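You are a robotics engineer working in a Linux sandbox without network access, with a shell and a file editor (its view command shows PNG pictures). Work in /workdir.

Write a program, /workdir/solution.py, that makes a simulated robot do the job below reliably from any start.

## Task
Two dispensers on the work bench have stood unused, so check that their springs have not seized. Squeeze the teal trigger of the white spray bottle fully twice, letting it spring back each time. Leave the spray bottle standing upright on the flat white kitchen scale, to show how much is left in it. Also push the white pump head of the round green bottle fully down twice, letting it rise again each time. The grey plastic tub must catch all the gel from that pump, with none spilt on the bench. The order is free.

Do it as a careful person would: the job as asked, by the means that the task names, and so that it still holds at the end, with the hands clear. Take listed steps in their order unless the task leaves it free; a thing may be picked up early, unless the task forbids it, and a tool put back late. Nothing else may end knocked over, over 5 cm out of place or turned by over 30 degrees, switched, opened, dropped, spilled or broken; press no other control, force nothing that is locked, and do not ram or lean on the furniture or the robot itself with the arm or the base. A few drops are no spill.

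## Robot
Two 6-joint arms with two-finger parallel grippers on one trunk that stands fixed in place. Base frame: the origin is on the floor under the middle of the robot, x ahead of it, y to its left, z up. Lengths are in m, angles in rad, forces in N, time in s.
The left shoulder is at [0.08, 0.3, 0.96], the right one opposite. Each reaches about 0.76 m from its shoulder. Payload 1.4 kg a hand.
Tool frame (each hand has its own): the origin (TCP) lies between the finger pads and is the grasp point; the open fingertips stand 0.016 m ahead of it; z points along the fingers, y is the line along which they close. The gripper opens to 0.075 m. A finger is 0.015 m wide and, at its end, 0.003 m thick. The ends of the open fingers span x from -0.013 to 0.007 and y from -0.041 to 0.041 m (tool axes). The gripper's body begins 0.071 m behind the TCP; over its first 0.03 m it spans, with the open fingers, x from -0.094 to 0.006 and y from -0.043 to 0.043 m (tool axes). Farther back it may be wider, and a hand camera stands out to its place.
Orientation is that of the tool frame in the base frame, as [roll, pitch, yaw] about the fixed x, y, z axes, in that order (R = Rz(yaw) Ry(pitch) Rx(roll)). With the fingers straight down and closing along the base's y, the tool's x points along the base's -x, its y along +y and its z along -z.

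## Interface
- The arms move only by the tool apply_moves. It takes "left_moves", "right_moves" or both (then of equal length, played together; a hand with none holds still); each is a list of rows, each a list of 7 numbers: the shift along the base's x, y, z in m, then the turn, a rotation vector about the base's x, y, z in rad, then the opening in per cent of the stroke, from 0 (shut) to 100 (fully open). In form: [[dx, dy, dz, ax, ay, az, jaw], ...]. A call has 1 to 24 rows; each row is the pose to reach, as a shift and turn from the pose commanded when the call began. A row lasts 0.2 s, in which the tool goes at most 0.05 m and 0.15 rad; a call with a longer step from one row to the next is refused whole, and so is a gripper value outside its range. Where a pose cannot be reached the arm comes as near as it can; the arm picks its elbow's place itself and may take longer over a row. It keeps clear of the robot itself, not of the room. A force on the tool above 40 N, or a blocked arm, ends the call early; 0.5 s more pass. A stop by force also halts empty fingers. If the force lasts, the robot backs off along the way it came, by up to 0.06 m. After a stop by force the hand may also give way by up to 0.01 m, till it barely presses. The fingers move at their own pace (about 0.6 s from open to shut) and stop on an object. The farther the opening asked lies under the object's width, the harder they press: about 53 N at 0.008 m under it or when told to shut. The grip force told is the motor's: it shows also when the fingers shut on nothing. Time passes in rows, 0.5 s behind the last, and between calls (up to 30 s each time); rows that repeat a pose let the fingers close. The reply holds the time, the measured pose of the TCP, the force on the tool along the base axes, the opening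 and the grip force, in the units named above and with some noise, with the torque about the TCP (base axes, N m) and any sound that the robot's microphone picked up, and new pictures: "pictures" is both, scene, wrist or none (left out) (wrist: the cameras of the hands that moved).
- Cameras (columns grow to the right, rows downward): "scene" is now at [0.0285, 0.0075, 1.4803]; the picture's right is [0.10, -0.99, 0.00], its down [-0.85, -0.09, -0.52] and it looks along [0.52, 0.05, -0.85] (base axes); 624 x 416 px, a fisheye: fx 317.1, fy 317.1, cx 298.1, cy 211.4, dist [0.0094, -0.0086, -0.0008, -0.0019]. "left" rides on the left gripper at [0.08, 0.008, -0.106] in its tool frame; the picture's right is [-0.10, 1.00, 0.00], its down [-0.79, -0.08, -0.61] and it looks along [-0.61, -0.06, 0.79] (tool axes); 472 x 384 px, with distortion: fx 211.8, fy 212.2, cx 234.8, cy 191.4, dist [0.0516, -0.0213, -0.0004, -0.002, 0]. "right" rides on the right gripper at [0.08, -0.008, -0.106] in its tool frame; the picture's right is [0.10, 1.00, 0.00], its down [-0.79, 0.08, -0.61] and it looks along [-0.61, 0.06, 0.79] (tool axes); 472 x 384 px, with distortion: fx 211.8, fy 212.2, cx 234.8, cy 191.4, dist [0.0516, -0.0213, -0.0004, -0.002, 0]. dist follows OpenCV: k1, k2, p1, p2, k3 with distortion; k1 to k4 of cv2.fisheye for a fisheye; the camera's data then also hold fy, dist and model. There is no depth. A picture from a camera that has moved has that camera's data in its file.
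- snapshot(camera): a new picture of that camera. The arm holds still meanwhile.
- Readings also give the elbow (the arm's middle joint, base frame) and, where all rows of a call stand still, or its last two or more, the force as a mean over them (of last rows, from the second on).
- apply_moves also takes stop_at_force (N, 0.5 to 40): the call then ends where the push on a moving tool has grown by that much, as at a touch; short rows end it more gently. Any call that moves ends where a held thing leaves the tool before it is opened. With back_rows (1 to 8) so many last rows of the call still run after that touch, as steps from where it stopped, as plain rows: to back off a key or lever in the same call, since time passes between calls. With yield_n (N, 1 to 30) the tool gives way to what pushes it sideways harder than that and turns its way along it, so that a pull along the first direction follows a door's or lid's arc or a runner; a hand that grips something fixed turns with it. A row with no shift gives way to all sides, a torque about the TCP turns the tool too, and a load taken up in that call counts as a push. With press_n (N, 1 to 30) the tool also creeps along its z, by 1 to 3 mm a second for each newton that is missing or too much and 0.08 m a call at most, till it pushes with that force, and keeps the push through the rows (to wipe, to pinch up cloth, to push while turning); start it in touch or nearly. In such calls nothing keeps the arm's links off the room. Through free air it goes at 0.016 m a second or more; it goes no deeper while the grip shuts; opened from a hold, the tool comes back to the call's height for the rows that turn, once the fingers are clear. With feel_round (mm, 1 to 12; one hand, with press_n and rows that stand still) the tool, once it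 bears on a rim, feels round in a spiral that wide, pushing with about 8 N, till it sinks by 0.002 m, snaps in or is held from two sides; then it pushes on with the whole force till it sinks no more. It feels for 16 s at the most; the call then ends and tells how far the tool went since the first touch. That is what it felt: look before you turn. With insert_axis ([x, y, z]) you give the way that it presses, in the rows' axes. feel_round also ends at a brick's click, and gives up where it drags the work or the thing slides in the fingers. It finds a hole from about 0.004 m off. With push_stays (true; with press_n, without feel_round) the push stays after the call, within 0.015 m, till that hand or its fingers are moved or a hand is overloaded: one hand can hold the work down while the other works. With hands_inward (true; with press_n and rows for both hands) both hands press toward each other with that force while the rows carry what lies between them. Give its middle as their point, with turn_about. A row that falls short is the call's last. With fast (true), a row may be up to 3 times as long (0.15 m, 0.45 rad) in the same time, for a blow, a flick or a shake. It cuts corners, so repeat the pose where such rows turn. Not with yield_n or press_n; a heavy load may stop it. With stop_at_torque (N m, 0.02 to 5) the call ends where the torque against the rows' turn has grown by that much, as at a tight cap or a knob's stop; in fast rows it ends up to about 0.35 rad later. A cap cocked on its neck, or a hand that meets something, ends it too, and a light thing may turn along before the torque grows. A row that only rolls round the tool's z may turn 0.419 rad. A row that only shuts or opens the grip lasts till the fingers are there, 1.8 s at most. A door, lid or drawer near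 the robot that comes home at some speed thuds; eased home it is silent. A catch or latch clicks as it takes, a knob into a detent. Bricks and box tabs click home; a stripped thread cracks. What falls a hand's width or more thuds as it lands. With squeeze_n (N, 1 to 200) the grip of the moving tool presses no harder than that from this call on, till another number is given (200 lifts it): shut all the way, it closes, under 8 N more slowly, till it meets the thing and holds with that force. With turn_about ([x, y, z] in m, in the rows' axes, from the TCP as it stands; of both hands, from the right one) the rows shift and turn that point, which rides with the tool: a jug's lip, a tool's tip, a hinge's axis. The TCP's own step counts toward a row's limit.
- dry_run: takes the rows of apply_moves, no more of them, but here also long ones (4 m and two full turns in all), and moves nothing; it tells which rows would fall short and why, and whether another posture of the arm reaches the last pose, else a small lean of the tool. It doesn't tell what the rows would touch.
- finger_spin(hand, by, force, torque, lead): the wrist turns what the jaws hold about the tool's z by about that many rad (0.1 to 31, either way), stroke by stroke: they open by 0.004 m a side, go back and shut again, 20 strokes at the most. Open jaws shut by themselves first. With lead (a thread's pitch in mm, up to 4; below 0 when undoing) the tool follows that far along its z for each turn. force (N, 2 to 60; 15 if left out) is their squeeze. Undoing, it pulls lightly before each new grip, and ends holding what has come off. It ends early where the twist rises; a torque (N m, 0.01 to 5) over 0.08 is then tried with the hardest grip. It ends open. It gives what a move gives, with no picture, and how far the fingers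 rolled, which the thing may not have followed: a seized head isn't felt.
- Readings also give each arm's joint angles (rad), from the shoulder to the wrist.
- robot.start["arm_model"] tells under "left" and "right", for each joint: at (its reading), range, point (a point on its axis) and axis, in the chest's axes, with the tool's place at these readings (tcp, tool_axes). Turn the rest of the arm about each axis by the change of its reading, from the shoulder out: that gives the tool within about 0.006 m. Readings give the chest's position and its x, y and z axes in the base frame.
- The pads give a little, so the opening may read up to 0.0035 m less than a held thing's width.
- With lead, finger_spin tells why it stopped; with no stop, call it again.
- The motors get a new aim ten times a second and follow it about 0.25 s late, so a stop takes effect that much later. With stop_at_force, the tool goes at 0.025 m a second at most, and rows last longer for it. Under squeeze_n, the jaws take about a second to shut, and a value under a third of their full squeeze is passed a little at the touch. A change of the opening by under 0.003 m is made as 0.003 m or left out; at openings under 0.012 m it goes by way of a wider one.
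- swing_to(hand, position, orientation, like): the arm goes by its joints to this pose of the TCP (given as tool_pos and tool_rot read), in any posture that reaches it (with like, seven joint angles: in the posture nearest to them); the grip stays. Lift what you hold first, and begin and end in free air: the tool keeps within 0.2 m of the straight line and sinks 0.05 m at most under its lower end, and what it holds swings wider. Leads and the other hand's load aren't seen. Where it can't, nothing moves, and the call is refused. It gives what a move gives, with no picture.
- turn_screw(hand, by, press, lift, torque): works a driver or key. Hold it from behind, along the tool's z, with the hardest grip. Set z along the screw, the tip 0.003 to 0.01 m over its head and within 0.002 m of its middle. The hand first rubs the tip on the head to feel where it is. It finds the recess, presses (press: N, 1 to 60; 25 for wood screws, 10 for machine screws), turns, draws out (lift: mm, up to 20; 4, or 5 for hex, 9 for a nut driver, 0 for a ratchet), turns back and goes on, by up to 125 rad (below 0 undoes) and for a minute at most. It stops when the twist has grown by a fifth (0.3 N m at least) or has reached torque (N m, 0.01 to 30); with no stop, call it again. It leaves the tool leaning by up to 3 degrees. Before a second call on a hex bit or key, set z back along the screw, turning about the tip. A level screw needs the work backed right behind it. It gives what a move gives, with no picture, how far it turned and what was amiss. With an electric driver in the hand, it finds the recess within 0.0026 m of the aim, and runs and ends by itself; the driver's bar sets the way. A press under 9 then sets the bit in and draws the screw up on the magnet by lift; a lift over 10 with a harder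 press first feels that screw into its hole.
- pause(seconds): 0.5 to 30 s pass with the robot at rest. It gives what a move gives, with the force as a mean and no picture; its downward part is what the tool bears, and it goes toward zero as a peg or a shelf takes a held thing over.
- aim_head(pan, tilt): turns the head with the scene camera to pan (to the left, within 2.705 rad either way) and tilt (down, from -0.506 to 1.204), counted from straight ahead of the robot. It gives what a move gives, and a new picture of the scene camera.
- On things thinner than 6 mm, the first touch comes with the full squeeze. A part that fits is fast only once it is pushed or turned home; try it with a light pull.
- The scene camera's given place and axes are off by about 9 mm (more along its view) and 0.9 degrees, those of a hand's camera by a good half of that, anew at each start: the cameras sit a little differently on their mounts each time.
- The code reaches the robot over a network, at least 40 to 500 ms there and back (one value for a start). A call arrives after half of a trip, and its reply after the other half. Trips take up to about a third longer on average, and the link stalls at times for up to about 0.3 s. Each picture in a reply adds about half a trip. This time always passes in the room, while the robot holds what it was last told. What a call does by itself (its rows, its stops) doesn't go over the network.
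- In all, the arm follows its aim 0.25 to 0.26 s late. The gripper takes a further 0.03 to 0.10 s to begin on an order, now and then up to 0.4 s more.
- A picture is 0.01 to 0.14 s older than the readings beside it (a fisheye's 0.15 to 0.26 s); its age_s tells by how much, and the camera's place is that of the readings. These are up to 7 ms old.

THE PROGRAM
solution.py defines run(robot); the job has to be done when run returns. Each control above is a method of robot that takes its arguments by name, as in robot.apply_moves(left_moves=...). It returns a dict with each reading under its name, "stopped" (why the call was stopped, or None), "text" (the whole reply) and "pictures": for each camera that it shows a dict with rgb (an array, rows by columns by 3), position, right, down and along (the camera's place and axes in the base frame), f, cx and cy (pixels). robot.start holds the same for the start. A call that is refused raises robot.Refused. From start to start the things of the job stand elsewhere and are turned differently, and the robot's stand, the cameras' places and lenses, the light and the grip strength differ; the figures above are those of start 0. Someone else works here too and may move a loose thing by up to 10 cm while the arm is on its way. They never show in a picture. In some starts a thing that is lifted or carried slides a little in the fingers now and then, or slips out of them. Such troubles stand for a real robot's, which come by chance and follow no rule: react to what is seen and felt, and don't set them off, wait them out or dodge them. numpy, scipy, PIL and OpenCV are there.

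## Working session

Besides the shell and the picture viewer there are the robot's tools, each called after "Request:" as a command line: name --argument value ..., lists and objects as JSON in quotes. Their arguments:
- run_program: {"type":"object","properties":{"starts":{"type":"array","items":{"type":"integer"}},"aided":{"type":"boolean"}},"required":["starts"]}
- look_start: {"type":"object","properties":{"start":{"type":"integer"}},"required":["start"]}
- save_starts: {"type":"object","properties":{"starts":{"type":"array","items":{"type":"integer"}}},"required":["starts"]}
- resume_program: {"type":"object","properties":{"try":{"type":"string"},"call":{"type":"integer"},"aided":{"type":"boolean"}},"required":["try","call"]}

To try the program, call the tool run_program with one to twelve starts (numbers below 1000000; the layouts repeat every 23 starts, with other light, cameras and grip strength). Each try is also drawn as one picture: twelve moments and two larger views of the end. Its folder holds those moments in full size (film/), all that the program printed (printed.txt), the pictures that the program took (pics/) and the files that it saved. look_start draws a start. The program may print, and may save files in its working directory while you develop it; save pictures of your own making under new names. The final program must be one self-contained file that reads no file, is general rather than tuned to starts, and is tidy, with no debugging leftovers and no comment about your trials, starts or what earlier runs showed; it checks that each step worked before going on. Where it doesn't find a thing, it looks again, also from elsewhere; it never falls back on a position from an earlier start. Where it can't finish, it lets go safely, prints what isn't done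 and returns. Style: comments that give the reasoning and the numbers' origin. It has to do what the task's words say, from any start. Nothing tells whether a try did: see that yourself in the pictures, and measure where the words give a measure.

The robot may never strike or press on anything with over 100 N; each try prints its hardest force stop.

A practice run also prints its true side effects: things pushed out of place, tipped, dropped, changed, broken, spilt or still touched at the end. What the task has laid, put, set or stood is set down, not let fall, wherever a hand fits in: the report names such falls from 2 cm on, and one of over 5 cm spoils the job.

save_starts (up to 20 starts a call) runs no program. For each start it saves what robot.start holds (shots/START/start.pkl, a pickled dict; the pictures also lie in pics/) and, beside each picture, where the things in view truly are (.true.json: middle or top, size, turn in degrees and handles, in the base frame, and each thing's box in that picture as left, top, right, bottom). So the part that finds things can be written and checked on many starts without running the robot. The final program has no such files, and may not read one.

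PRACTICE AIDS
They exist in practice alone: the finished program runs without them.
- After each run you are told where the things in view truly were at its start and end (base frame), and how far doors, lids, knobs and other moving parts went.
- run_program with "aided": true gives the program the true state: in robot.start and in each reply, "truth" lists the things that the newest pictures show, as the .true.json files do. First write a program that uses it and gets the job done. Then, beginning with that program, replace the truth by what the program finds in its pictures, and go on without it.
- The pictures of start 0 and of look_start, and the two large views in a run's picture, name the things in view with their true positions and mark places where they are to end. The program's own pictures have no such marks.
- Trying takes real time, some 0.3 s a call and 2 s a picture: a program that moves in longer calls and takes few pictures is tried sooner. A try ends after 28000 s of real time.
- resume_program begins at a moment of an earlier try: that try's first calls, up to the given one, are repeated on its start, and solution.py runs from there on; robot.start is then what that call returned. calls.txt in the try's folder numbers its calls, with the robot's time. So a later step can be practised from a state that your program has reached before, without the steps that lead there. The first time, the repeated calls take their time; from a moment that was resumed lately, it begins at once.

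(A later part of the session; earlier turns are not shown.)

```bash
cd /workdir && cat src/4_job.py
```

```text
# ---------------------------------------------------------------- the job

BENCH, TUB_FLOOR = 0.86, 0.004
YAW = np.eye(7)[3]  # a pose's change for a turn of 1 rad
# For each thing: height of its foot, its telling colour and that patch's size, least match of a true fit.
WANTED = {SPRAY: (BENCH, "teal", 0.04, 0.65), PUMP: (BENCH + TUB_FLOOR, "green", 0.08, 0.6),
          SCALE: (BENCH, "white", 0.17, 0.75), TUB: (BENCH, "grey", 0.3, 0.6)}
PAN = np.array([0.018, 0, 0.018])  # middle of the scale's weighing area, clear of display and key
TARE_KEY = np.array([rings((19, radius), at=(-86, -55)) for radius in (5, 15)]) / 1000  # on it and round it
OUTLET = np.array([0.113, 0, 0.163])  # of the pump's spout
PUMP_TOP = 0.185
NECK = np.array([0, 0, 0.190])  # the fingers fit between the shoulder at 183 mm and the collar at 210 mm
# Half way between the collar's back and the trigger's front. The fingers' upper edge slants; pointing
# up a little, it passes under the head's tail and still lays the flat of the pad on the trigger's knee.
TRIGGER_GRIP, TRIGGER_DIP = np.array([0.014, 0, 0.203]), -0.1
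FLEX = 0.0004  # m per N by which the links bend beyond what the readings show


def lean_of(pose):
    return turn([pose[4], pose[5], 0])


def spot(model, pose, point):
    axes, foot = model.frame(pose)
    return foot + point @ axes.T


def within(model, pose, place):
    """A place in a thing's own frame."""
    axes, foot = model.frame(pose)
    return (place - foot) @ axes


def backed(pose, distance):
    place, axes = pose
    return place - distance * axes[:, 2], axes


def right_way_round(view, scale, before):
    """The scale's pose with its dark key at the right end; where that is hidden, turned as before.

    None if neither tells: without the key, a pale folded cloth looks just the same.
    """
    def keyed(way):  # the key is about half as bright as the top
        key, top = np.median(sample(view.rgb.mean(2), view.project(spot(SCALE, way, TARE_KEY))), axis=1)
        return key < 0.8 * top and top > 120

    ways = scale, scale + np.pi * YAW
    if keyed(ways[0]) != keyed(ways[1]):
        return max(ways, key=keyed)
    return None if before is None else max(ways, key=lambda way: np.cos(way[3] - before[3]))


def slid_or(fit, view, before):
    """The best of a given fit of the spray bottle and of those where it has slid and swung in the fingers."""
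    loose = [0.02, 0.02, 0.02, 0.15, 0.08, 0.08, 0]
    fit = best([fit, track(view, SPRAY, before - np.r_[0.03 * UP, np.zeros(4)], loose, 24)])
    steps = np.diag([0, 0, 0, 0.25, 0.12, 0.12, 0])[3:6]  # in yaw and lean, twice what a fit pulls in
    for _ in range(2):
        fit = best([fit] + [track(view, SPRAY, fit[0] + step, loose, 14) for step in (*steps, *-steps)])
    return fit


def on_scale(bottle, scale):
    """Upright, with its whole foot (93 mm long) on the weighing area (140 mm wide)."""
    foot = within(SCALE, scale, spot(SPRAY, bottle, np.zeros(3))) - PAN
    return np.abs(foot[:2]).max() < 0.023 and np.hypot(*(bottle - scale)[4:6]) < 0.08


def ground_under(bottle, scale):
    """How high above the bench the bottle would stand if let down; None over the scale's edge."""
    foot = np.array([(0, 0, 0)] + rings((0, 50, 28))) / 1000
    inside = (np.array([0.109, 0.0845]) - np.abs(within(SCALE, scale, spot(SPRAY, bottle, foot))[:, :2])).min(1)
    return SCALE.height if inside[0] > 0.025 else 0.0 if inside.max() < 0 else None


def over_tub(pump, tub):
    """How far inside the tub's walls the gel will fall."""
    return (np.array([0.146, 0.167]) - np.abs(within(TUB, tub, spot(PUMP, pump, OUTLET))[:2])).min()


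class Job:
    def __init__(self, robot):
        self.robot = robot
        self.left, self.right = Arm(robot, "left"), Arm(robot, "right")
        self.pumps = self.squeezes = 0
        self.weighed = False
        self.opening = 100  # with which the left hand went round the spray bottle, and comes away again
        self.neck_level = None  # height of the left hand at the neck of the bottle that it has set down
        self.tried = []  # headings from which the spray bottle's neck was approached in vain
        self.seen = {}  # latest pose of each thing by the scene camera
        self.eye = None  # where that camera was

    # ------------------------------------------------------------ looking

    def prepare(self, arm):
        """Lifts a hand straight up (it may hang inside the tub) and calibrates its camera."""
        arm.reach(np.r_[arm.place[:2], max(arm.place[2], 1.0)], pointing(0, 1.4))
        arm.calibrate()
        self.park(arm)
        if arm.mount_match < 0.8:  # a dark background hides the black fingers; here it is another one
            arm.calibrate()

    def travel(self, arm, place, axes):
        """A long move with all joints turning evenly, but drawn back where that would sweep the spray bottle."""
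        def near(place, axes):  # the nozzle stands out by 57 mm, the open fingers by 44 mm
            hand = np.linspace(place, place - 0.15 * axes[:, 2], 6)
            return SPRAY in self.seen and np.linalg.norm((hand - self.seen[SPRAY][:3])[:, :2], axis=1).min() < 0.14

        way = []
        for joints in np.linspace(arm.joints, arm.inverse(place, axes), 10)[1:-1]:
            drawn = [backed(arm.forward(joints), distance) for distance in np.arange(0, 0.2, 0.005)]
            way.append(next((pose for pose in drawn if not near(*pose)), drawn[-1]))
        arm.reach(place, axes, way=way)

    def park(self, arm, aside=0.33):
        """Near the robot and high, where the hand hides nothing on the bench."""
        self.travel(arm, np.array([0.36, aside * arm.outward, 1.13]), pointing(0, 0.5))
        if np.abs(arm.aim - arm.joints).max() > 0.04:  # more than friction: a stop has shifted the command
            arm.forget()
        arm.parked = True

    def look(self, *models):
        """Takes a scene picture and returns those of the things that it shows."""
        view = View(self.robot.snapshot(camera="scene")["pictures"]["scene"])
        view.screens = self.left.solids() + self.right.solids()
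        found, self.eye = {}, view.eye
        for model in models:  # tall things first, as they hide the flat ones
            base, colour, size, least = WANTED[model]
            before, pose, match = self.seen.get(model), None, 0.0

            def likely(pose):
                if before is not None:  # someone may have moved it by 10 cm
                    return np.linalg.norm((pose - before)[:2]) < 0.14
                return model is not SCALE or right_way_round(view, pose, None) is not None

            if before is not None:
                pose, match = track(view, model, before, [0.015, 0.015, 0.012, 0.1, 0.04, 0.04, 0], 14)
            if match < least + 0.15:
                other = search(view, model, base, colour, size, likely)
                if model is SPRAY and before is not None:
                    other = slid_or(other, view, before)
                if other[1] > match + 0.08:  # only a clearly better fit shows that the thing has moved
                    pose, match = other
            if match > least:
                if model is SCALE:
                    pose = right_way_round(view, pose, before)
                found[model] = self.seen[model] = pose
                view.screens += model.solids(pose)
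        return found

    def survey(self, *models):
        """Finds the things, if need be with the hands moved aside, the head turned, and anywhere on the bench."""
        found = {}
        for pan, tilt, aside in ((0, 0.8, None), (0, 0.8, 0.48), (0.4, 0.8, None), (-0.4, 0.8, None), (0, 1.05, None)):
            if aside:
                self.park(self.left, aside)
                self.park(self.right, aside)
            self.robot.aim_head(pan=pan, tilt=tilt)
            found.update(self.look(*models))
            if len(found) == len(models):
                return [found[model] for model in models]
            if aside:  # no hand hides it, so where it last stood tells nothing
                for model in set(models) - set(found):
                    self.seen.pop(model, None)
        raise Setback("cannot find the " + " and the ".join(model.name for model in models if model not in found))

    def ranged(self, model, other, height):
        """A thing's pose, moved along the line of sight till its foot is this high above another's.

        Its size in the picture tells its distance only within 2 cm, too little to compare two things.
        """
        pose = self.seen[model]
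        ray = pose[:3] - self.eye
        rise = height - within(other, self.seen[other], spot(model, pose, np.zeros(3)))[2]
        return pose + np.r_[ray * rise / ray[2], np.zeros(4)]

    def line_up(self, arm, model, pose, target, tolerance, moving=False):
        """Moves to target(pose) and looks, till the hand is where it should be by what it sees."""
        for _ in range(3):
            arm.reach(*arm.eased(*target(pose)), pace=0.02)
            before, pose = pose, arm.sight(model, pose, moving=moving)
            if np.linalg.norm(pose[:3] - before[:3]) > 0.02:
                raise Setback(f"the {model.name} has moved")
            if np.linalg.norm(target(pose)[0] - arm.place) < tolerance:
                break
        if np.linalg.norm(target(pose)[0] - arm.place) > tolerance + 0.003:
            raise Setback(f"the {arm.side} hand does not come in line with the {model.name}")
        return pose

    # ------------------------------------------------------------ the pump

    def pump(self):
        """Presses the head with the side of the shut fingers, from the right.

        Fingers that point down would fold the weak wrist; lying level and turned well across the
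        forearm they load it least, and their camera sees the stem.
        """
        arm = self.right
        pose, _ = self.survey(PUMP, TUB)
        top = spot(PUMP, pose, PUMP_TOP * UP)
        # The last heading is the stiffest; the joint room that is kept covers the errors of the readings.
        headings = [h for h in np.radians(np.arange(-20, 100)) if arm.room(top, pointing(h, roll=np.pi / 2)) > 0.11]
        if not headings:
            raise Setback("the pump is out of reach")

        def touch(pose, above=0.0):
            # The flat part of the lower finger's side has its middle 3 mm beside, 5 mm under and 4 mm ahead of the TCP.
            axes = lean_of(pose) @ pointing(headings[-1], roll=np.pi / 2)
            return spot(PUMP, pose, (PUMP_TOP + above) * UP) + axes @ [0.003, 0.005, -0.004], axes

        arm.jaw = 0
        self.travel(arm, *arm.eased(*backed(touch(pose, 0.065), 0.04)))
        pose = arm.sight(PUMP, pose, first=True)
        pose = self.line_up(arm, PUMP, pose, lambda p: touch(p, 0.025), 0.003, moving=True)
        while self.pumps < 2:
            if len(self.look(PUMP, TUB)) < 2 or over_tub(self.ranged(PUMP, TUB, TUB_FLOOR), self.seen[TUB]) < 0.012:
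                raise Setback("the spout is not seen to be over the tub")
            self.press(pose, touch(pose))
            arm.play([arm.inverse(*touch(pose, 0.03)) + arm.bias], pace=0.02)
            arm.jaw = 0
            pose = self.line_up(arm, PUMP, pose, lambda p: touch(p, 0.025), 0.003, moving=True)
            if pose[6] > 0.2:
                self.robot.pause(seconds=3)
                if arm.sight(PUMP, pose, moving=True)[6] > 0.2:
                    raise Setback("the pump head does not rise again")

    def press(self, pose, touch):
        """One stroke, in stages, watching the stem."""
        arm = self.right

        def push(force):
            goal = arm.inverse(touch[0] - (0.013 * min(force / 20, 1) + 0.0003 * force) * UP, touch[1])
            arm.play([goal + arm.bias - force * arm.give(goal)] * 3, pace=0.02)
            return arm.sight(PUMP, pose - np.r_[FLEX * force * UP, np.zeros(4)], moving=True)[6]

        force = 12
        depths = [push(force)]
        if depths[0] < 0.12:
            raise Setback("the finger has missed the pump head")
        try:
            for lag in (0.114, 0.132):  # at about 0.14 m the arm counts as blocked
                force = min(force + (lag - arm.lag()) / (arm.give(arm.joints) ** 2 @ STIFFNESS), 29)
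                depths.append(push(force))
            # The picture tells the depth within 0.8 mm; one more push from that near reaches the stop.
            while min(depths[-2:]) < 0.94 and arm.lag() < 0.137 and arm.jaw < 48:
                arm.jaw += 12  # drives the lower finger on by 4.5 mm, while friction holds the joints
                depths.append(push(force))
        finally:
            self.pumps += max(depths) > 0.8  # the dose is out: a further stroke would be one too many
        if max(depths) <= 0.8:
            raise Setback("the pump head did not go all the way down")

    # ------------------------------------------------------------ the spray bottle

    def spray_step(self):
        """Does what is next for the spray bottle, or confirms that it stands on the scale, squeezed."""
        bottle, scale = self.survey(SPRAY, SCALE)
        raised = self.ranged(SPRAY, SCALE, SCALE.height)
        if ground_under(raised, scale):
            bottle = self.seen[SPRAY] = raised
        self.weighed = on_scale(bottle, scale)
        if self.weighed and self.squeezes >= 2:
            return
        ease, angle = self.trigger_side(bottle)
        ready, self.weighed = self.weighed and ease > 0.05, False
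        if ready:
            self.squeeze(bottle, angle)
        else:
            self.weigh(bottle, ground_under(bottle, scale) or 0.0)

    def ease_of(self, place, heading, dip=0.0):
        """Joint room of the left arm over the last 4 cm to a grip, less if its camera nears the tub."""
        pose = place, pointing(heading, dip)
        ease = min(self.left.room(*pose), self.left.room(*backed(pose, 0.04)), 0.3)
        if TUB in self.seen:
            for distance in (0.1, 0.18):  # the camera hangs as low as the rim
                beside = (np.abs(within(TUB, self.seen[TUB], backed(pose, distance)[0])[:2]) - [0.153, 0.174]).max()
                ease = min(ease, 8 * (beside - 0.02))
        return ease

    def trigger_side(self, bottle):
        """The ease of squeezing from the better side, and that side's angle from the nozzle."""
        grip = spot(SPRAY, bottle, TRIGGER_GRIP)
        return max((self.ease_of(grip, bottle[3] + side, TRIGGER_DIP), side) for side in (-np.pi / 2, np.pi / 2))

    def close_in(self, pose, point, angle, dip, opening, tolerance):
        """Brings the open left hand round a point of the spray bottle, at an angle from the nozzle."""
        arm = self.left

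        def target(pose, back=0.0, dip=dip):
            return backed((spot(SPRAY, pose, point), lean_of(pose) @ pointing(pose[3] + angle, dip)), back)

        arm.jaw = self.opening = opening
        self.travel(arm, *arm.eased(*target(pose, 0.125, 0.25)))  # dipped, as the camera looks upward
        pose = arm.sight(SPRAY, pose, first=True)
        pose = self.line_up(arm, SPRAY, pose, lambda p: target(p, 0.075, 0.08 + dip / 2), 0.006)
        pose = self.line_up(arm, SPRAY, pose, lambda p: target(p, 0.04), tolerance)
        return self.line_up(arm, SPRAY, pose, target, tolerance), target

    def grasp(self, bottle):
        """Shuts the left hand on the neck, from behind, in front or a side."""
        arm, neck = self.left, spot(SPRAY, bottle, NECK)

        def merit(angle):
            heading, skew = bottle[3] + angle, abs(wrap(4 * angle)) / 4
            repeats = sum(abs(wrap(heading - old)) < 0.4 for old in self.tried)
            return (self.ease_of(neck, heading) - 0.5 * skew - 0.1 * repeats
                    - 0.1 * abs(wrap(heading - arm.crosswise(neck))))

        angle = max((k * np.pi / 2 + skew for k in range(4) for skew in np.linspace(-0.3, 0.3, 9)), key=merit)
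        if self.ease_of(neck, bottle[3] + angle) < -0.15:
            raise Setback("the spray bottle is out of reach")
        self.tried.append(bottle[3] + angle)
        # From the side, one finger has to pass between neck and trigger: 50 mm leave 11 mm each way.
        self.close_in(bottle, NECK, angle, 0.0, 66 if abs(np.sin(angle)) > 0.7 else 100, 0.003)
        arm.set_jaw(0)
        if not 0.022 < arm.gap < 0.037:  # the neck is 27 mm thick, the collar 31 mm
            raise Setback("the fingers have not shut on the bottle's neck")
        self.tried.pop()

    def carry(self, shift=np.zeros(3), tilt=np.zeros(3), turned=None):
        """Moves the held bottle in a straight line and notes where it should be."""
        arm = self.left
        place, axes = arm.place, arm.axes
        if turned is None:  # so that the hand ends crosswise
            turned = wrap(arm.crosswise(place + shift) - np.arctan2(axes[1, 2], axes[0, 2]))
        shares = np.linspace(0, 1, int(max(np.linalg.norm(shift) / 0.015, abs(turned) / 0.07)) + 2)[1:]
        way = [(place + share * shift, turn_z(share * turned) @ turn(share * tilt) @ axes) for share in shares]
        arm.follow(way, pace=0.02)
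        if arm.load and np.linalg.norm(arm.place - way[-1][0]) > 0.003:
            arm.reach(*way[-1], pace=0.012)
        self.seen[SPRAY] = self.seen[SPRAY] + np.r_[arm.place - place, turned, tilt[:2], 0]

    def sinking(self, gap):
        """Looks at the held bottle and tells how far it has slid down since the fingers had this gap."""
        expected = self.seen[SPRAY][:3]
        if SPRAY not in self.look(SPRAY, SCALE):  # in one picture, so that the camera's own error drops out
            return 0.025 * (abs(self.left.gap - gap) > 0.0012)  # the fingers have left the neck for the collar
        ray, expected = self.seen[SPRAY][:3] - self.eye, expected - self.eye
        sunk = expected[2] - ray[2] * (ray[:2] @ expected[:2]) / (ray[:2] @ ray[:2])
        return sunk if sunk > 0.007 else 0.0  # up to 5 mm come from the errors of the readings

    def weigh(self, bottle, ground):
        """Takes the bottle by its neck and stands it on the scale, in short legs and low all the way."""
        arm = self.left
        hover = np.array([0.006, 0.003, 0.016])  # relieved of the weight, the hand draws back by some mm
        self.grasp(bottle)
        free_bias, height, slid = arm.bias.copy(), ground, 0.0
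        weight = 7.0  # a first guess; the arm's sag tells the rest
        self.carry()  # turned while it still stands, as the straight wrist cannot lift it
        self.look(SPRAY, SCALE)
        level = arm.place[2] - height  # of the hand, with the bottle's foot on the bench
        try:
            for _ in range(20):
                bottle, scale = self.ranged(SPRAY, SCALE, height), self.seen[SCALE]
                self.seen[SPRAY], ground = bottle, ground_under(bottle, scale)
                if slid > 0.012 and ground is not None:  # across the scale's edge it could not stand
                    raise Setback("the spray bottle slides in the fingers")
                shift = spot(SCALE, scale, PAN + NECK + hover) - spot(SPRAY, bottle, NECK)
                tilt, way = np.r_[(scale - bottle)[4:6], 0], np.linalg.norm(shift[:2])
                if way < 0.008 and np.linalg.norm(tilt) < 0.04:
                    break
                shift[:2] *= 0 if shift[2] > 0.008 else min(0.05 / way, 1)
                arm.load, gap = weight, arm.gap
                self.carry(shift, tilt)
                if arm.gap < 0.012:
                    raise Setback("the spray bottle has slipped out of the fingers")
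                weight = max(arm.load, 0.9 * weight)  # the load falls off if the foot comes to rest
                slid += self.sinking(gap)
                height = arm.place[2] - FLEX * arm.load - level - slid
        finally:
            self.set_down(max(height - (ground or 0.0), 0.0), free_bias)
            if arm.gap > 0.012:
                self.neck_level = level + (ground or 0.0)
                self.straighten()
        if self.squeezes < 2:
            self.present_trigger()

    def set_down(self, drop, free_bias):
        """Lowers the hand and then stops bearing the weight: the soft joints do the rest."""
        arm = self.left
        if arm.gap > 0.012:  # not if it has slipped out
            goal = arm.inverse(arm.place - (drop + FLEX * arm.load) * UP, arm.axes)
            arm.play([goal + arm.bias + 0.7 * arm.load * arm.give(goal), goal + free_bias, goal + free_bias], pace=0.01)
            self.seen[SPRAY] = self.seen[SPRAY] - np.r_[drop * UP, np.zeros(4)]
        arm.bias = free_bias
        arm.relax()

    def straighten(self):
        """Rights the bottle about its foot if it has swung in the fingers; let go, it might topple."""
        for _ in range(3):
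            if SPRAY not in self.look(SPRAY, SCALE):
                break
            tilt = np.r_[(self.seen[SCALE] - self.seen[SPRAY])[4:6], 0]
            if np.linalg.norm(tilt) < 0.06:
                break
            self.carry(np.cross(tilt, SPRAY.height * UP), tilt, turned=0.0)
            self.left.relax()

    def present_trigger(self):
        """Turns the standing bottle by the least angle that lets the hand squeeze it, give or take 0.1 rad."""
        arm = self.left

        def merit(angle):
            ease = min(self.trigger_side(self.seen[SPRAY] + (angle + slack) * YAW)[0] for slack in (-0.1, 0.1))
            return min(ease, arm.room(arm.place, turn_z(angle) @ arm.axes), 0.12) - 0.02 * abs(angle)

        self.carry(turned=max(np.linspace(-1.6, 1.6, 65), key=merit))
        arm.relax()

    def squeeze(self, bottle, angle):
        """Squeezes the trigger against the collar, from the side."""
        arm = self.left
        point = TRIGGER_GRIP - 0.002 * turn_z(angle)[:, 0]  # any deeper, and the finger would brush the tail
        pose, target = self.close_in(bottle, point, angle, TRIGGER_DIP, 100, 0.0022)
        while self.squeezes < 2:
            if np.linalg.norm(rotation_vector(target(pose)[1] @ arm.axes.T)) > 0.15:
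                raise Setback("the fingers are askew to the trigger")
            # Collar and trigger span 61 mm at rest and 51 mm at the stop, so their middle moves back by 5 mm.
            # The openings are 48, 44 and 40 mm: harder only as needed, lest the trigger be spun off the pad.
            follow = -0.005 * SPRAY.frame(pose)[0][:, 0]
            try:
                full = "click" in arm.set_jaw(64, follow) or any("click" in arm.set_jaw(jaw) for jaw in (59, 53))
                full = full or arm.gap < 0.055 and arm.sight(SPRAY, pose, moving=True)[6] > 0.85
                self.squeezes += full
            finally:
                arm.set_jaw(100, -follow)
            pose = arm.sight(SPRAY, pose, moving=True)
            if not full:
                raise Setback("the trigger did not go all the way")
            if pose[6] > 0.4:
                raise Setback("the trigger does not spring back")
            if self.squeezes < 2:
                pose = self.line_up(arm, SPRAY, np.r_[pose[:6], 0], target, 0.0022)

    # ------------------------------------------------------------ leaving

    def withdraw(self, arm):
        """Lets go, takes the hand out the way it came, and parks it."""
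        if arm is self.right:
            arm.relax()
            arm.follow([arm.eased(*backed((arm.place + 0.05 * UP, arm.axes), 0.03))])
        else:
            # After a slide the fingers lie right under the bottle's head and would hook it: back to the neck first.
            level, self.neck_level = self.neck_level or arm.place[2], None
            if arm.jaw < self.opening:
                arm.jaw = min(arm.gap / 0.00075, self.opening)
                arm.set_jaw(self.opening, (level - arm.place[2]) * UP)
            if abs(level - arm.place[2]) > 0.006:
                arm.reach(np.r_[arm.place[:2], level], arm.axes, pace=0.01)
            arm.follow([arm.eased(*backed((arm.place, arm.axes), d)) for d in (0.03, 0.06, 0.09)], pace=0.02)
        self.park(arm)

    def attempt(self, step, arm):
        """Runs a step and leaves the hand clear, however the step went."""
        def leave():
            if not arm.parked:
                self.withdraw(arm)

        for action in (step, leave, leave):  # once more if the hand is stopped on its way out
            try:
                action()
            except (Setback, self.robot.Refused) as setback:
                print("setback:", setback)


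def run(robot):
    job = Job(robot)
    for arm in (job.left, job.right):
        job.attempt(lambda: job.prepare(arm), arm)
    # Each attempt looks first and takes up the work where it stands; the spare ones are for setbacks.
    for _ in range(5):
        if job.pumps < 2:
            job.attempt(job.pump, job.right)
    for _ in range(12):
        if not (job.weighed and job.squeezes >= 2):
            job.attempt(job.spray_step, job.left)
    undone = [text for text, done in ((f"the pump was pushed {job.pumps} of 2 times", job.pumps >= 2),
                                      (f"the trigger was squeezed {job.squeezes} of 2 times", job.squeezes >= 2),
                                      ("the spray bottle was not seen on the scale", job.weighed)) if not done]
    print("not done: " + "; ".join(undone) if undone else "done")
```

```bash
cd /workdir && cat src/0_head.py src/3_arm.py; cat build.sh; cat dev/dbg.py dev/pumponly.py
```

```text
"""Pump the gel bottle twice, stand the spray bottle on the scale and squeeze its trigger twice.

Every thing is a small solid model whose outline is fitted to the pictures. The scene camera finds
the things to about a centimetre. The arms' readings are off by as much again, so each contact is
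made from the hand's own camera, which sees the thing and the fingers in the same picture.
Lengths are in m and angles in rad, except in the models, which are drawn in mm.
"""
from itertools import islice

import cv2
import numpy as np
from scipy.ndimage import gaussian_filter1d
from scipy.spatial import ConvexHull
from scipy.spatial.transform import Rotation

UP = np.array([0.0, 0.0, 1.0])
LEVEL = np.array([[0.0, 0, 1], [0, 1, 0], [-1, 0, 0]])  # tool axes: fingers ahead, camera underneath


class Setback(Exception):
    """A step did not go as it should; the hand withdraws and the things are looked for anew."""


def turn(vector):
    return Rotation.from_rotvec(vector).as_matrix()


def turn_y(angle):
    return turn([0, angle, 0])


def turn_z(angle):
    return turn([0, 0, angle])


def rotation_vector(matrix):
    return Rotation.from_matrix(matrix).as_rotvec()


def pointing(heading, dip=0.0, roll=0.0):
    """Tool axes for fingers that point along a heading, dipped below level and rolled."""
    return turn_z(heading) @ turn_y(dip) @ LEVEL @ turn_z(roll)


def wrap(angle):
    return (angle + np.pi) % (2 * np.pi) - np.pi


def ramp(value, low, high):
    return np.clip((value - low) / (high - low), 0, 1)


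# ---------------------------------------------------------------- the arms

# Links and joint ranges as in robot.start["arm_model"]: swing, shoulder, elbow, wrist bend, yaw, roll.
UPPER, FORE, WRIST, CROOK = 0.264, 0.2523, 0.074, 0.2405
TOOL = np.array([0.044, 0, 0.1664])  # from the wrist to the TCP, in tool axes
LOW = np.array([-1.5, -1.536, 0.035, -1.536, -1.536, -2.059])
HIGH = np.array([1.5, 2.059, 3.054, 1.536, 1.536, 2.059])
STIFFNESS = np.array([80, 80, 80, 10, 10, 10.0])  # N m per rad, from the joints' lag under a known push
FRICTION = np.array([3.5, 7, 7, 7, 6, 3.5]) / 1000  # rad by which each joint stops short


class Arm:
    """One arm, steered by its joints.

    The joints are springs, so a load or a push is made by aiming each joint past its goal by just
    the angle that it will give way. `aim` is what was last commanded, `joints` what was reached.
    """

    def __init__(self, robot, side):
        self.robot, self.side = robot, side
        self.outward = 1 if side == "left" else -1
        self.shoulder = np.array([0.06, 0.3 * self.outward, 0.96])
        self.jaw, self.load, self.parked = 100, 0.0, True
        self.read(robot.start)
        self.forget()
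        view = View(robot.start["pictures"][side])
        self.camera = self.axes.T @ view.axes, self.axes.T @ (view.eye - self.place)
        self.mount, self.mount_match = np.zeros(3), 0.0

    def forward(self, joints):
        swing, shoulder, elbow, bend, yaw, roll = joints
        fore, dip = shoulder + elbow - CROOK, shoulder + elbow + bend - np.pi / 2
        out = 0.02 + UPPER * np.sin(shoulder) + FORE * np.sin(fore) + WRIST * np.cos(dip)
        up = UPPER * np.cos(shoulder) + FORE * np.cos(fore) - WRIST * np.sin(dip)
        axes = turn_z(swing) @ turn_y(dip) @ turn_z(yaw) @ LEVEL @ turn_z(roll)
        return self.shoulder + turn_z(swing) @ [out, 0, up] + axes @ TOOL, axes

    def inverse(self, place, axes):
        x, y, z = place - axes @ TOOL - self.shoulder
        swing = np.arctan2(y, x)
        along = turn_z(-swing) @ axes[:, 2]
        yaw, dip = np.arcsin(np.clip(along[1], -1, 1)), np.arctan2(-along[2], along[0])
        out, up = np.hypot(x, y) - 0.02 - WRIST * np.cos(dip), z + WRIST * np.sin(dip)
        fold = np.arccos(np.clip((out ** 2 + up ** 2 - UPPER ** 2 - FORE ** 2) / (2 * UPPER * FORE), -1, 1))
        shoulder = np.arctan2(out, up) - np.arctan2(FORE * np.sin(fold), UPPER + FORE * np.cos(fold))
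        rest = (turn_z(swing) @ turn_y(dip) @ turn_z(yaw) @ LEVEL).T @ axes
        bend = dip + np.pi / 2 - shoulder - fold - CROOK
        return np.array([swing, shoulder, fold + CROOK, bend, yaw, np.arctan2(rest[1, 0], rest[0, 0])])

    def room(self, place, axes):
        """The angle left to the nearest joint limit, or to an all but straight elbow."""
        joints = self.inverse(place, axes)
        return min((joints - LOW).min(), (HIGH - joints).min(), joints[2] - CROOK - 0.3)

    def eased(self, place, axes):
        """The pose with the hand turned about the vertical by as little as leaves the joints room."""
        turns = [turn_z(angle) @ axes for angle in sorted(np.arange(-0.6, 0.61, 0.05), key=abs)]
        return place, max(turns, key=lambda turned: min(self.room(place, turned), 0.18))

    def crosswise(self, place):
        """The heading at which a level hand lies 1.2 rad across the forearm, pointing inward.

        The wrist bears about 1.7 N m. Across the forearm a load's lever on it is 0.13 m, not 0.24 m.
        """
        x, y = (place - self.shoulder)[:2]
        return np.arctan2(y, x) + self.outward * (np.arcsin(TOOL[2] * np.sin(1.2) / np.hypot(x, y)) - 1.2)

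    def give(self, joints):
        """How far each joint gives way for each newton that the hand bears upward."""
        height = self.forward(joints)[0][2]
        return np.array([self.forward(joints + step)[0][2] - height for step in 1e-5 * np.eye(6)]) / 1e-5 / STIFFNESS

    def lag(self):
        """How far the tool stands from its commanded place."""
        return np.linalg.norm(self.forward(self.aim)[0] - self.place)

    def read(self, reply):
        self.place = np.array(reply[self.side + "_tool_pos"])
        self.axes = Rotation.from_euler("xyz", reply[self.side + "_tool_rot"]).as_matrix()
        self.joints = self.inverse(self.place, self.axes)
        self.gap = reply[self.side + "_finger_gap"]

    def forget(self):
        """Takes the place of the arm for the commanded one, as the robot does after a stop."""
        self.aim, self.bias = self.joints.copy(), np.zeros(6)

    def play(self, aims, pace=0.03, jaws=None):
        """Commands these joint angles in turn, the tool going at most `pace` a row. Returns what was heard.

        `jaws` gives an opening for each aim; the last one stays.
        """
        path, openings, heard, self.parked = [self.aim], [], "", False
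        for aim, jaw in zip(np.clip(aims, LOW + 0.01, HIGH - 0.01), jaws or [self.jaw] * len(aims)):
            (p0, r0), (p1, r1) = self.forward(path[-1]), self.forward(aim)
            swept = max(np.linalg.norm(rotation_vector(r1 @ r0.T)), np.abs(aim - path[-1]).max())
            count = int(np.ceil(max(np.linalg.norm(p1 - p0) / pace, swept / 0.1, 1)))
            path += list(np.linspace(path[-1], aim, count + 1)[1:])
            openings += [jaw] * count
        self.jaw = openings[-1]
        for first in range(0, len(openings), 24):
            (p0, r0), *poses = map(self.forward, path[first:first + 25])
            rows = [[*map(float, p - p0), *map(float, rotation_vector(r @ r0.T)), jaw]
                    for (p, r), jaw in zip(poses, openings[first:])]
            reply = self.robot.apply_moves(**{self.side + "_moves": rows})
            self.read(reply)
            heard += str(reply.get("heard", ""))
            if reply["stopped"]:
                self.forget()
                raise Setback(f"the {self.side} arm was stopped: {reply['stopped']}")
            self.aim = path[first + len(rows)]
        return heard

    def follow(self, poses, pace=0.03):
        """Moves through free air, and learns from what is left over at the end."""
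        aims, goal = [], self.joints
        for pose in poses:
            last, goal = goal, self.inverse(*pose)
            aims.append(goal + self.bias + FRICTION * np.tanh((goal - last) / 0.004) + self.load * self.give(goal))
        self.play(aims, pace)
        error = goal - self.joints
        if self.load:
            give = self.give(goal)
            extra = (poses[-1][0][2] - self.place[2]) / (give ** 2 @ STIFFNESS)
            self.load = np.clip(self.load + 0.8 * extra, 1, 14)
            error -= extra * give
        self.bias += 0.6 * error / max(1, np.abs(error).max() / 0.06)  # a large one may be an obstacle's doing

    def reach(self, place, axes, pace=0.03, way=()):
        """Goes to a pose, by way of others, and once more corrects what friction has left."""
        if self.room(place, axes) < -0.1:
            raise Setback(f"a place is out of the {self.side} arm's reach")
        self.follow([*way, (place, axes)], pace)
        if np.linalg.norm(self.place - place) > 0.0015:
            self.follow([(place, axes)], pace)

    def relax(self):
        """Stops pushing or pulling: commands the place where the arm is."""
        self.load = 0.0
        self.play([self.joints + self.bias], pace=0.015)

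    def set_jaw(self, opening, shift=np.zeros(3)):
        """Moves the fingers gently, and the hand with them by a small shift. Returns what was heard."""
        step = self.inverse(self.place + shift, self.axes) - self.inverse(self.place, self.axes)
        shares = (0.25, 0.5, 0.75, 1, 1, 1)
        return self.play([self.aim + share * step for share in shares],
                         jaws=[self.jaw + share * (opening - self.jaw) for share in shares])

    def look(self):
        """A picture of the hand's camera, placed rightly with respect to the fingers."""
        view = View(self.robot.snapshot(camera=self.side)["pictures"][self.side])
        self.axes = view.axes @ self.camera[0].T
        self.place = view.eye - self.axes @ self.camera[1]
        view.eye -= self.axes @ self.mount
        view.screens = [(part, self.axes, self.place) for part in fingers(self.gap).parts + [PALM]]
        return view

    def calibrate(self):
        """Finds how far the camera sits off its stated place (about 5 mm) from the fingers' outline."""
        view = self.look()
        view.eye, view.axes = self.axes.T @ (view.eye - self.place) + self.mount, self.axes.T @ view.axes
        view.screens = [(PALM, np.eye(3), 0.02 * UP)]  # also over the fingers' roots, which are no plain wedges
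        pose, match = track(view, fingers(self.gap), np.zeros(7), [0.005] * 3 + [0] * 4, 36)
        if match > max(self.mount_match, 0.5):
            self.mount, self.mount_match = pose[:3], match

    def sight(self, model, prior, first=False, moving=False):
        """The thing's pose as this hand sees it, in the frame of this arm's readings."""
        view = self.look()
        # Against the scene camera the readings may be 3 cm and 7 degrees off; between two sights, little.
        wide = [0.02, 0.02, 0.02, 0.1, 0.06, 0.06, moving]
        narrow = [0.005, 0.005, 0.005, 0.06, 0.015, 0.015, moving]
        pose, match = track(view, model, prior, wide if first else narrow, 56 if first else 24)
        freed, freed_match = track(view, model, pose, wide, 24)
        if freed_match > match + 0.08:  # the thing is not where it was
            pose, match = freed, freed_match
        if match < 0.4:  # white on white, about half of the outline still shows
            raise Setback(f"the {self.side} hand does not see the {model.name} where it was")
        return pose

    def solids(self):
        """Rough shapes of hand and arm, for what they hide from the scene camera."""
        swing, shoulder = self.joints[:2]
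        elbow = self.shoulder + turn_z(swing) @ [0.02 + UPPER * np.sin(shoulder), 0, UPPER * np.cos(shoulder)]
        wrist = self.place - self.axes @ TOOL
        bend = wrist - WRIST * turn_z(swing) @ turn_y(self.joints[1:4].sum() - np.pi / 2)[:, 0]
        ball = np.array(rings((-45, 25), (0, 50), (45, 25), count=8))
        links = [Part("arm", np.vstack([ball + 1000 * a, ball + 1000 * b]))
                 for a, b in ((self.shoulder, elbow), (elbow, bend), (bend, wrist), (wrist, wrist + 0.06 * self.axes[:, 2]))]
        return ([(part, np.eye(3), np.zeros(3)) for part in links]
                + [(part, self.axes, self.place) for part in fingers(self.gap).parts + [PALM]])


cd /workdir; cat src/[0-9]_*.py > solution.py; [ -n "$1" ] && cat dev/dbg.py >> solution.py; [ "$1" = i ] && { echo "LEGS=$2" >> solution.py; cat dev/inject.py >> solution.py; }; python -m py_compile solution.py


# ---- debugging wrapper (development only)
import pickle as _pk
LOG=[];TRUTH={}
def _th(n):
    return TRUTH.get(n)
def _true(model):
    n={SPRAY:'spray bottle',PUMP:'stain gel pump bottle',SCALE:'kitchen scale',TUB:'drip tub'}.get(model);s=_th(n)
    if not s: return None
    yaw=np.radians(s['yaw']+{SPRAY:180,PUMP:-90,SCALE:90,TUB:-90}[model])
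    z=s['centre'][2]+{SPRAY:.08,PUMP:.07,SCALE:.009,TUB:.05}[model]
    j=_th({SPRAY:'spray bottle trigger',PUMP:'stain gel pump'}.get(model))
    return np.array([*s['centre'][:2],z,yaw,0,0,j['now']/(20 if model is SPRAY else .013) if j else 0]),s.get('tilt')
def _cmp(model,pose):
    t=_true(model)
    if t is None: return 'pose %s'%np.round(pose,3)
    d=pose-t[0];d[3]=wrap(d[3])
    return 'true %s yaw %.0f tilt %s | off %s trav %.2f/%.2f'%(t[0][:3].round(3),np.degrees(wrap(t[0][3])),t[1],(d[:6]*1000).round().astype(int),pose[6],t[0][6])
class _Robot:
    def __init__(s,r): s.r=r;s.start=r.start;s.Refused=r.Refused;s.n=0;s.clock=0
    def __getattr__(s,name):
        def f(**k):
            res=getattr(s.r,name)(**k);s.n+=1;s.clock=res.get('clock',s.clock)
            T=res.get('truth')
            if T and res.get('pictures'):
                for t in (T['things'] if isinstance(T,dict) else T): TRUTH[t['name']]=t
            if name=='snapshot': LOG.append(dict(kind='pic',n=s.n,cam=k['camera'],pic=res['pictures'][k['camera']],truth=T,fits=[]))
            if name=='apply_moves':
                h='left' if 'left_moves' in k else 'right'
                LOG.append(dict(kind='move',hand=h,n=s.n,rows=k[h+'_moves'],res={a:b for a,b in res.items() if a not in('pictures','truth')}))
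                if res.get('heard','click')!='click': say('SOUND',res['heard'])
            return res
        return f
OUT=[]
def say(*a): OUT.append('%3d %5.1f '%(ROBOT.n,ROBOT.clock)+' '.join(map(str,a)))
def _pic(): return next(e for e in LOG[::-1] if e['kind']=='pic')
_track,_search=track,search
LAST=[]
def track(view,model,*a):
    r=_track(view,model,*a);LAST.append(r[1]);_pic()['fits'].append((model.name,r[0].copy(),r[1],view.eye.copy(),view.axes.copy(),a[0].copy()));return r
def search(view,model,*a):
    r=_search(view,model,*a);LAST.append(-r[1]);(r[0] is None or _pic()["fits"].append((model.name,r[0].copy(),r[1],view.eye.copy(),view.axes.copy(),None)));return r
def _wrap(cls,name,after):
    old=getattr(cls,name)
    def f(self,*a,**k):
        LAST.clear()
        try: r=old(self,*a,**k)
        except Setback as e:
            
            if not hasattr(e,'told'): e.told=1;say('SETBACK in',name,e,np.round(LAST,2))
            raise
        after(self,r,*a,**k);return r
    setattr(cls,name,f)
def _after_sight(arm,r,model,*a,**k):
    _pic().update(p=arm.place,R=arm.axes,gap=arm.gap,pose=r.copy())
    say('  sight',model.name[:5],np.round(LAST,2),_cmp(model,r),'tcp',(within(model,r,arm.place)*1000).round(1),'gap %.1f'%(arm.gap*1000),'load %.1f'%arm.load if arm.load else '','lag %.3f'%np.linalg.norm(arm.forward(arm.aim)[0]-arm.place) if arm.side=='right' else '')
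_wrap(Arm,'sight',_after_sight)
_wrap(Arm,'calibrate',lambda arm,r:say('mount',arm.side,(arm.mount*1000).round(1),np.round(LAST,2)))
_wrap(Arm,'forget',lambda arm,r:say('  forget',arm.side))
def _after_look(job,r,*models):
    say('scene',np.round(LAST,2),*['\n            %s %s'%(m.name[:5],_cmp(m,r[m]) if m in r else 'MISSING') for m in models])
    if SPRAY in r and SCALE in r: say('   foot on pan',((within(SCALE,r[SCALE],spot(SPRAY,r[SPRAY],np.zeros(3)))-PAN)*1000).round(),'lean',((r[SPRAY]-r[SCALE])[4:6]*1000).round())
_wrap(Job,'look',_after_look)
_wrap(Job,'carry',lambda job,r,*a,**k:say('   carried',np.round(a[:1],3),k,'load %.1f'%job.left.load,'lag',(job.left.aim-job.left.joints).round(3),'q',job.left.joints.round(2),'z %.3f gap %.1f'%(job.left.place[2],1000*job.left.gap)))
_wrap(Job,'set_down',lambda job,r,*a:say('   set down: drop %.3f z %.3f'%(a[0],job.left.place[2])))
_wrap(Arm,'set_jaw',lambda arm,r,*a:say('   jaw',a[0],'gap %.1f'%(1000*arm.gap),r,'' if len(a)<2 or not a[1][2]<-.005 else 'down%.0f'%(-1000*a[1][2])))
_wrap(Job,'ranged',lambda job,r,m,o,h:say('   over tub %.3f'%over_tub(r,job.seen[TUB])) if m is PUMP else say('   ranged h %.0f'%(1000*h),_cmp(SPRAY,r),'on pan',((within(SCALE,job.seen[SCALE],spot(SPRAY,r,np.zeros(3)))-PAN)*1000).round(),ground_under(r,job.seen[SCALE])))
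_sk=Job.sinking
def _sinking(self,gap):
    e=self.seen[SPRAY][:3];r=_sk(self,gap);ray,e=self.seen[SPRAY][:3]-self.eye,e-self.eye
    say('   sunk %.1f'%(1000*(e[2]-ray[2]*(ray[:2]@e[:2])/(ray[:2]@ray[:2]))));return r
Job.sinking=_sinking
for _n in('pump','weigh','squeeze','straighten'): _wrap(Job,_n,lambda job,r,*a,_n=_n:say('==',_n,'returned'))
_wrap(Job,'close_in',lambda job,r,pose,point,angle,*a:say('   closed in: angle %.0f heading %.0f'%(np.degrees(angle),np.degrees(wrap(pose[3]+angle))),'joints',job.left.joints.round(2)))
_run=run
def run(robot):
    global ROBOT
    ROBOT=_Robot(robot);np.set_printoptions(suppress=True,linewidth=200)
    try: _run(ROBOT)
    finally:
        _pk.dump(LOG,open('log.pkl','wb'));open('trace.txt','w').write('\n'.join(OUT)+'\n')
def _run(robot):
    job = Job(robot)
    for arm in (job.left, job.right):
        job.attempt(lambda: job.prepare(arm), arm)
    for _ in range(3):
        if job.pumps < 2:
            job.attempt(job.pump, job.right)
    print('pumps', job.pumps)
```

```bash
cd /workdir && cut -c1-220 runs/049_start481/calls.txt | head -120
```

```text
1 1.4 s apply_moves
2 2.2 s apply_moves
3 2.3 s snapshot
4 6.7 s apply_moves
5 8.1 s apply_moves
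6 8.2 s snapshot
7 12.6 s apply_moves
8 13.4 s apply_moves
9 13.5 s snapshot
10 14.9 s aim_head
11 15.1 s snapshot
12 24.7 s apply_moves
13 25.6 s apply_moves
14 25.7 s snapshot
15 27.2 s apply_moves
16 28.1 s apply_moves
17 28.1 s snapshot
18 29.5 s apply_moves
19 30.3 s apply_moves
20 30.4 s snapshot
21 31.0 s snapshot
22 33.2 s apply_moves
23 33.3 s snapshot
24 35.6 s apply_moves
25 35.7 s snapshot
26 38.0 s apply_moves
27 38.8 s apply_moves
28 40.0 s apply_moves
29 45.2 s apply_moves
30 46.0 s apply_moves
31 47.1 s aim_head
32 47.3 s snapshot
33 53.0 s apply_moves
34 53.8 s apply_moves
35 53.9 s snapshot
36 55.6 s apply_moves
37 55.7 s snapshot
38 57.0 s apply_moves
39 57.1 s snapshot
40 57.8 s snapshot
41 60.0 s apply_moves
42 60.1 s snapshot
43 62.3 s apply_moves
44 62.4 s snapshot
45 64.4 s apply_moves
46 65.2 s apply_moves
47 66.4 s apply_moves
48 71.6 s apply_moves
49 72.4 s apply_moves
50 73.5 s aim_head
51 73.7 s snapshot
52 80.3 s apply_moves
53 81.1 s apply_moves
54 81.2 s snapshot
55 83.4 s apply_moves
56 83.5 s snapshot
57 85.2 s apply_moves
58 86.0 s apply_moves
59 86.1 s snapshot
60 87.3 s apply_moves
61 87.5 s snapshot
62 88.8 s apply_moves
63 89.6 s apply_moves
64 89.7 s snapshot
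65 91.4 s apply_moves
66 92.2 s apply_moves
67 92.3 s snapshot
68 95.2 s apply_moves
69 100.0 s apply_moves
70 100.0 s snapshot
71 102.1 s apply_moves
72 103.2 s apply_moves
73 104.0 s apply_moves
74 104.1 s snapshot
75 105.9 s apply_moves
76 106.7 s apply_moves
77 106.8 s snapshot
78 108.4 s apply_moves
79 108.5 s snapshot
80 110.2 s apply_moves
81 110.3 s snapshot
82 113.0 s apply_moves
83 113.8 s apply_moves
84 113.9 s snapshot
85 115.0 s apply_moves
86 115.9 s apply_moves
87 118.3 s apply_moves
88 120.1 s apply_moves
89 125.0 s apply_moves
90 125.8 s apply_moves
91 126.9 s aim_head
92 127.0 s snapshot
93 131.8 s apply_moves
94 132.7 s apply_moves
95 132.8 s snapshot
96 135.7 s apply_moves
97 136.5 s apply_moves
98 136.6 s snapshot
99 138.7 s apply_moves
100 138.8 s snapshot
101 140.0 s apply_moves
102 140.8 s apply_moves
103 141.0 s snapshot
104 142.6 s apply_moves
105 142.7 s snapshot
106 145.5 s apply_moves
107 147.3 s apply_moves
108 147.4 s snapshot
109 149.2 s apply_moves
110 150.0 s apply_moves
111 150.1 s snapshot
112 151.5 s apply_moves
113 151.6 s snapshot
114 154.5 s apply_moves
115 156.3 s apply_moves
116 156.4 s snapshot
117 159.1 s apply_moves
118 164.5 s apply_moves
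119 165.3 s apply_moves
120 166.4 s aim_head
```

```bash
cd /workdir && cat src/[0-9]_*.py dev/dbg.py dev/pumponly.py > solution.py && python -m py_compile solution.py && cat sum.py && cut -c1-100 runs/049_start480/calls.txt | sed -n 10,70p | paste - - -
```

```text
import sys,re,glob
# one short block per run: setbacks, pump depths, grips, loads, weak matches
for pat in sys.argv[1:]:
  for d in sorted(glob.glob(f'/workdir/runs/{pat}*')):
    T=open(d+'/trace.txt').read().split('\n');out=[];low={}
    pump=[];prev=False;last=''
    for l in T:
        m=re.search(r'sight (\w+) *\[([^\]]*)\]',l)
        if m:
            v=max(map(float,m[2].split()));low[m[1]]=min(low.get(m[1],1),v)
            if m[1]=='pump':
                t=re.search(r'trav (\S+?)(?:/(\S+))? .*lag (\S+)',l) or re.search(r' (\S+)\]() tcp.*lag (\S+)',l)
                if t and float(t[3])>.09: pump.append('%s/%s@%s'%(t[1][:4],t[2],t[3][2:]))
                elif pump and pump[-1]!='|': pump.append('|')
        elif 'SETBACK' in l or 'SOUND' in l or 'INJECTED' in l or 'spray MISSING' in l or 'forget' in l and int(l.split()[0])>0: out.append('\n   !! '+' '.join(l.split())+'\n')
        elif 'closed in' in l: out.append('in(%s,%s)'%tuple(re.search(r'angle (\S+) heading (\S+)',l).groups()))
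        elif ' jaw ' in l and ('down' in l or not 'jaw 100' in l and not 'jaw 66' in l): out.append('gap'+' '.join(l.split()[5:]))
        elif "'turned'" in l: out.append('T'+re.search(r'turned.: (?:np.float64.)?([-.0-9]+)',l)[1][:5])
        elif 'carried' in l and 'load 0.0' not in l: out.append('L'+re.search(r'load (\S+)',l)[1])
        elif 'sunk' in l: out.append('s'+l.split()[-1])
        elif 'set down' in l: out.append('DOWN'+last)
        elif 'ranged' in l:
            last=re.sub(r'[ .]+',' ',re.search(r'pan (\[[^\]]*\])',l)[1])
            if prev and out[-1:]!=[last]: out.append(last)
            prev=False
        elif 'returned' in l: prev=True
    print(d.split('/')[-1],'calls',T[-2].split()[0],'low',low,'|',open(d+'/printed.txt').read().strip().split('\n')[-1][:100]);print('  pump',' '.join(pump));print('  ',' '.join(out))
10 16.8 s aim_head	11 17.1 s snapshot	12 26.1 s apply_moves
13 27.0 s apply_moves	14 27.3 s snapshot	15 29.3 s apply_moves
16 30.2 s apply_moves	17 30.4 s snapshot	18 31.9 s apply_moves
19 32.2 s snapshot	20 32.9 s snapshot	21 35.3 s apply_moves
22 35.6 s snapshot	23 38.1 s apply_moves	24 38.3 s snapshot
25 40.5 s apply_moves	26 41.5 s apply_moves	27 42.6 s apply_moves
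28 48.1 s apply_moves	29 49.1 s apply_moves	30 50.3 s aim_head
31 50.7 s snapshot	32 56.4 s apply_moves	33 57.3 s apply_moves
34 57.6 s snapshot	35 59.4 s apply_moves	36 59.6 s snapshot
37 61.1 s apply_moves	38 61.4 s snapshot	39 62.1 s snapshot
40 64.5 s apply_moves	41 64.7 s snapshot	42 67.0 s apply_moves
43 67.3 s snapshot	44 69.1 s apply_moves	45 69.3 s snapshot
46 72.5 s apply_moves	47 73.6 s apply_moves	48 74.6 s apply_moves
49 74.8 s snapshot	50 76.3 s apply_moves	51 77.3 s apply_moves
52 77.6 s snapshot	53 79.1 s apply_moves	54 80.4 s apply_moves
55 86.0 s apply_moves	56 86.9 s apply_moves	57 88.1 s aim_head
58 88.4 s snapshot	59 96.7 s apply_moves	60 97.6 s apply_moves
61 97.8 s snapshot	62 101.9 s apply_moves	63 102.1 s snapshot
64 104.6 s apply_moves	65 105.5 s apply_moves	66 105.7 s snapshot
67 107.6 s apply_moves	68 108.6 s apply_moves	69 108.8 s snapshot
70 111.8 s apply_moves		
```

Request:
run_program --starts '[480,481]' --aided true

```text
start 480: the program ran to its end; ended at 100 s after 67 calls; force stops 0; side effects: none; picture: runs/050_start480/film.png
truly, at the start (base frame, m): spray bottle trigger middle [0.476, 0.036, 1.085], turned to -0.0 degrees (shut 0.0, open 20.0); spray bottle middle [0.469, 0.072, 0.995], turned 102.0 degrees; kitchen scale pan top [0.548, 0.26, 0.878], turned -90.0 degrees; stain gel pump middle [0.592, -0.15, 1.038], slid to -0.0 (shut 0.0, open 0.013); kitchen scale middle [0.53, 0.26, 0.869], turned -90.0 degrees; drip tub middle [0.57, -0.2, 0.91], turned 90.0 degrees; sponge middle [0.7, 0.32, 0.876]; stain gel pump bottle middle [0.57, -0.15, 0.934], turned 90.0 degrees; face cloth middle [0.53, 0.679, 0.863], its own corners [[0.621, 0.572, 0.863], [0.638, 0.768, 0.863], [0.442,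 0.783, 0.863], [0.422, 0.59, 0.864]], 100% lying open; enamel bowl middle [0.82, 0.23, 0.888], turned 90.0 degrees; docket pad middle [0.72, -0.42, 0.864], turned -90.0 degrees; soap end middle [0.76, 0.06, 0.863], turned 110.0 degrees; dosing cup middle [0.82, 0.4, 0.898], turned -90.0 degrees
truly, at the end (base frame, m): spray bottle trigger middle [0.476, 0.036, 1.085], turned to -0.0 degrees (shut 0.0, open 20.0); spray bottle middle [0.469, 0.072, 0.995], turned 102.0 degrees; kitchen scale pan top [0.548, 0.26, 0.878], turned -90.0 degrees; stain gel pump middle [0.592, -0.15, 1.038], slid to -0.0 (shut 0.0, open 0.013); kitchen scale tare button middle [0.444, 0.205, 0.879], slid to -0.0 (shut 0.0, open 0.002); kitchen scale middle [0.53, 0.26, 0.869], turned -90.0 degrees; stain gel pump bottle middle [0.57, -0.15, 0.934], turned 90.0 degrees; drip tub middle [0.57, -0.2, 0.91], turned 90.0 degrees; sponge middle [0.7, 0.32, 0.876]
truly, parts that move: spray bottle trigger turns from 0 (shut) to 20 (open) degrees: -0 at the start, -0 to -0 on the way, -0 at the end; stain gel pump slides from 0 (shut) to 13 (open) mm: -0 at the start, -0 to 13 on the way, -0 at the end; kitchen scale tare button slides from 0 (shut) to 2 (open) mm: -0 at the start, -0 to -0 on the way, -0 at the end; bobble remover switch turns from 0 (shut) to 50 (open) degrees: -0 at the start, -0 to -0 on the way, -0 at the end
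setback: the right hand does not see the pump bottle where it was
setback: the right arm was stopped: stopped in row 2 (right hand): the arm was blocked; the commanded pose is now the measured one
pumps 2

start 481: the program ran to its end; ended at 77 s after 54 calls; force stops 0; side effects: none; picture: runs/050_start481/film.png
truly, at the start (base frame, m): spray bottle middle [0.551, 0.112, 0.995], turned 176.0 degrees; kitchen scale pan top [0.548, 0.26, 0.878], turned -90.0 degrees; stain gel pump middle [0.592, -0.15, 1.038], slid to -0.0 (shut 0.0, open 0.013); kitchen scale middle [0.53, 0.26, 0.869], turned -90.0 degrees; drip tub middle [0.57, -0.2, 0.91], turned 90.0 degrees; sponge middle [0.7, 0.32, 0.876]; stain gel pump bottle middle [0.57, -0.15, 0.934], turned 90.0 degrees; face cloth middle [0.53, 0.679, 0.863], its own corners [[0.621, 0.572, 0.863], [0.638, 0.768, 0.863], [0.442, 0.783, 0.863], [0.422, 0.59, 0.864]], 100% lying open; enamel bowl middle [0.82, 0.23, 0.888], turned 90.0 degrees; docket pad middle [0.72, -0.42, 0.864], turned -90.0 degrees; dosing cup middle [0.82, 0.4, 0.898], turned -90.0 degrees; soap end middle [0.76, 0.06, 0.863], turned 110.0 degrees
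truly, at the end (base frame, m): spray bottle trigger middle [0.588, 0.109, 1.085], turned to -0.0 degrees (shut 0.0, open 20.0); spray bottle middle [0.551, 0.112, 0.995], turned 176.0 degrees; kitchen scale pan top [0.548, 0.26, 0.878], turned -90.0 degrees; stain gel pump middle [0.592, -0.15, 1.038], slid to -0.0 (shut 0.0, open 0.013); kitchen scale tare button middle [0.444, 0.205, 0.879], slid to -0.0 (shut 0.0, open 0.002); kitchen scale middle [0.53, 0.26, 0.869], turned -90.0 degrees; stain gel pump bottle middle [0.57, -0.15, 0.934], turned 90.0 degrees; drip tub middle [0.57, -0.2, 0.91], turned 90.0 degrees; sponge middle [0.7, 0.32, 0.876]
truly, parts that move: stain gel pump slides from 0 (shut) to 13 (open) mm: -0 at the start, -0 to 13 on the way, -0 at the end; spray bottle trigger turns from 0 (shut) to 20 (open) degrees: -0 at the start, -0 to -0 on the way, -0 at the end; kitchen scale tare button slides from 0 (shut) to 2 (open) mm: -0 at the start, -0 to -0 on the way, -0 at the end; bobble remover switch turns from 0 (shut) to 50 (open) degrees: -0 at the start, -0 to -0 on the way, -0 at the end
setback: the right arm was stopped: stopped in row 3 (right hand): the arm was blocked (hand on something outside); the commanded pose is now the measured one
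pumps 2
```

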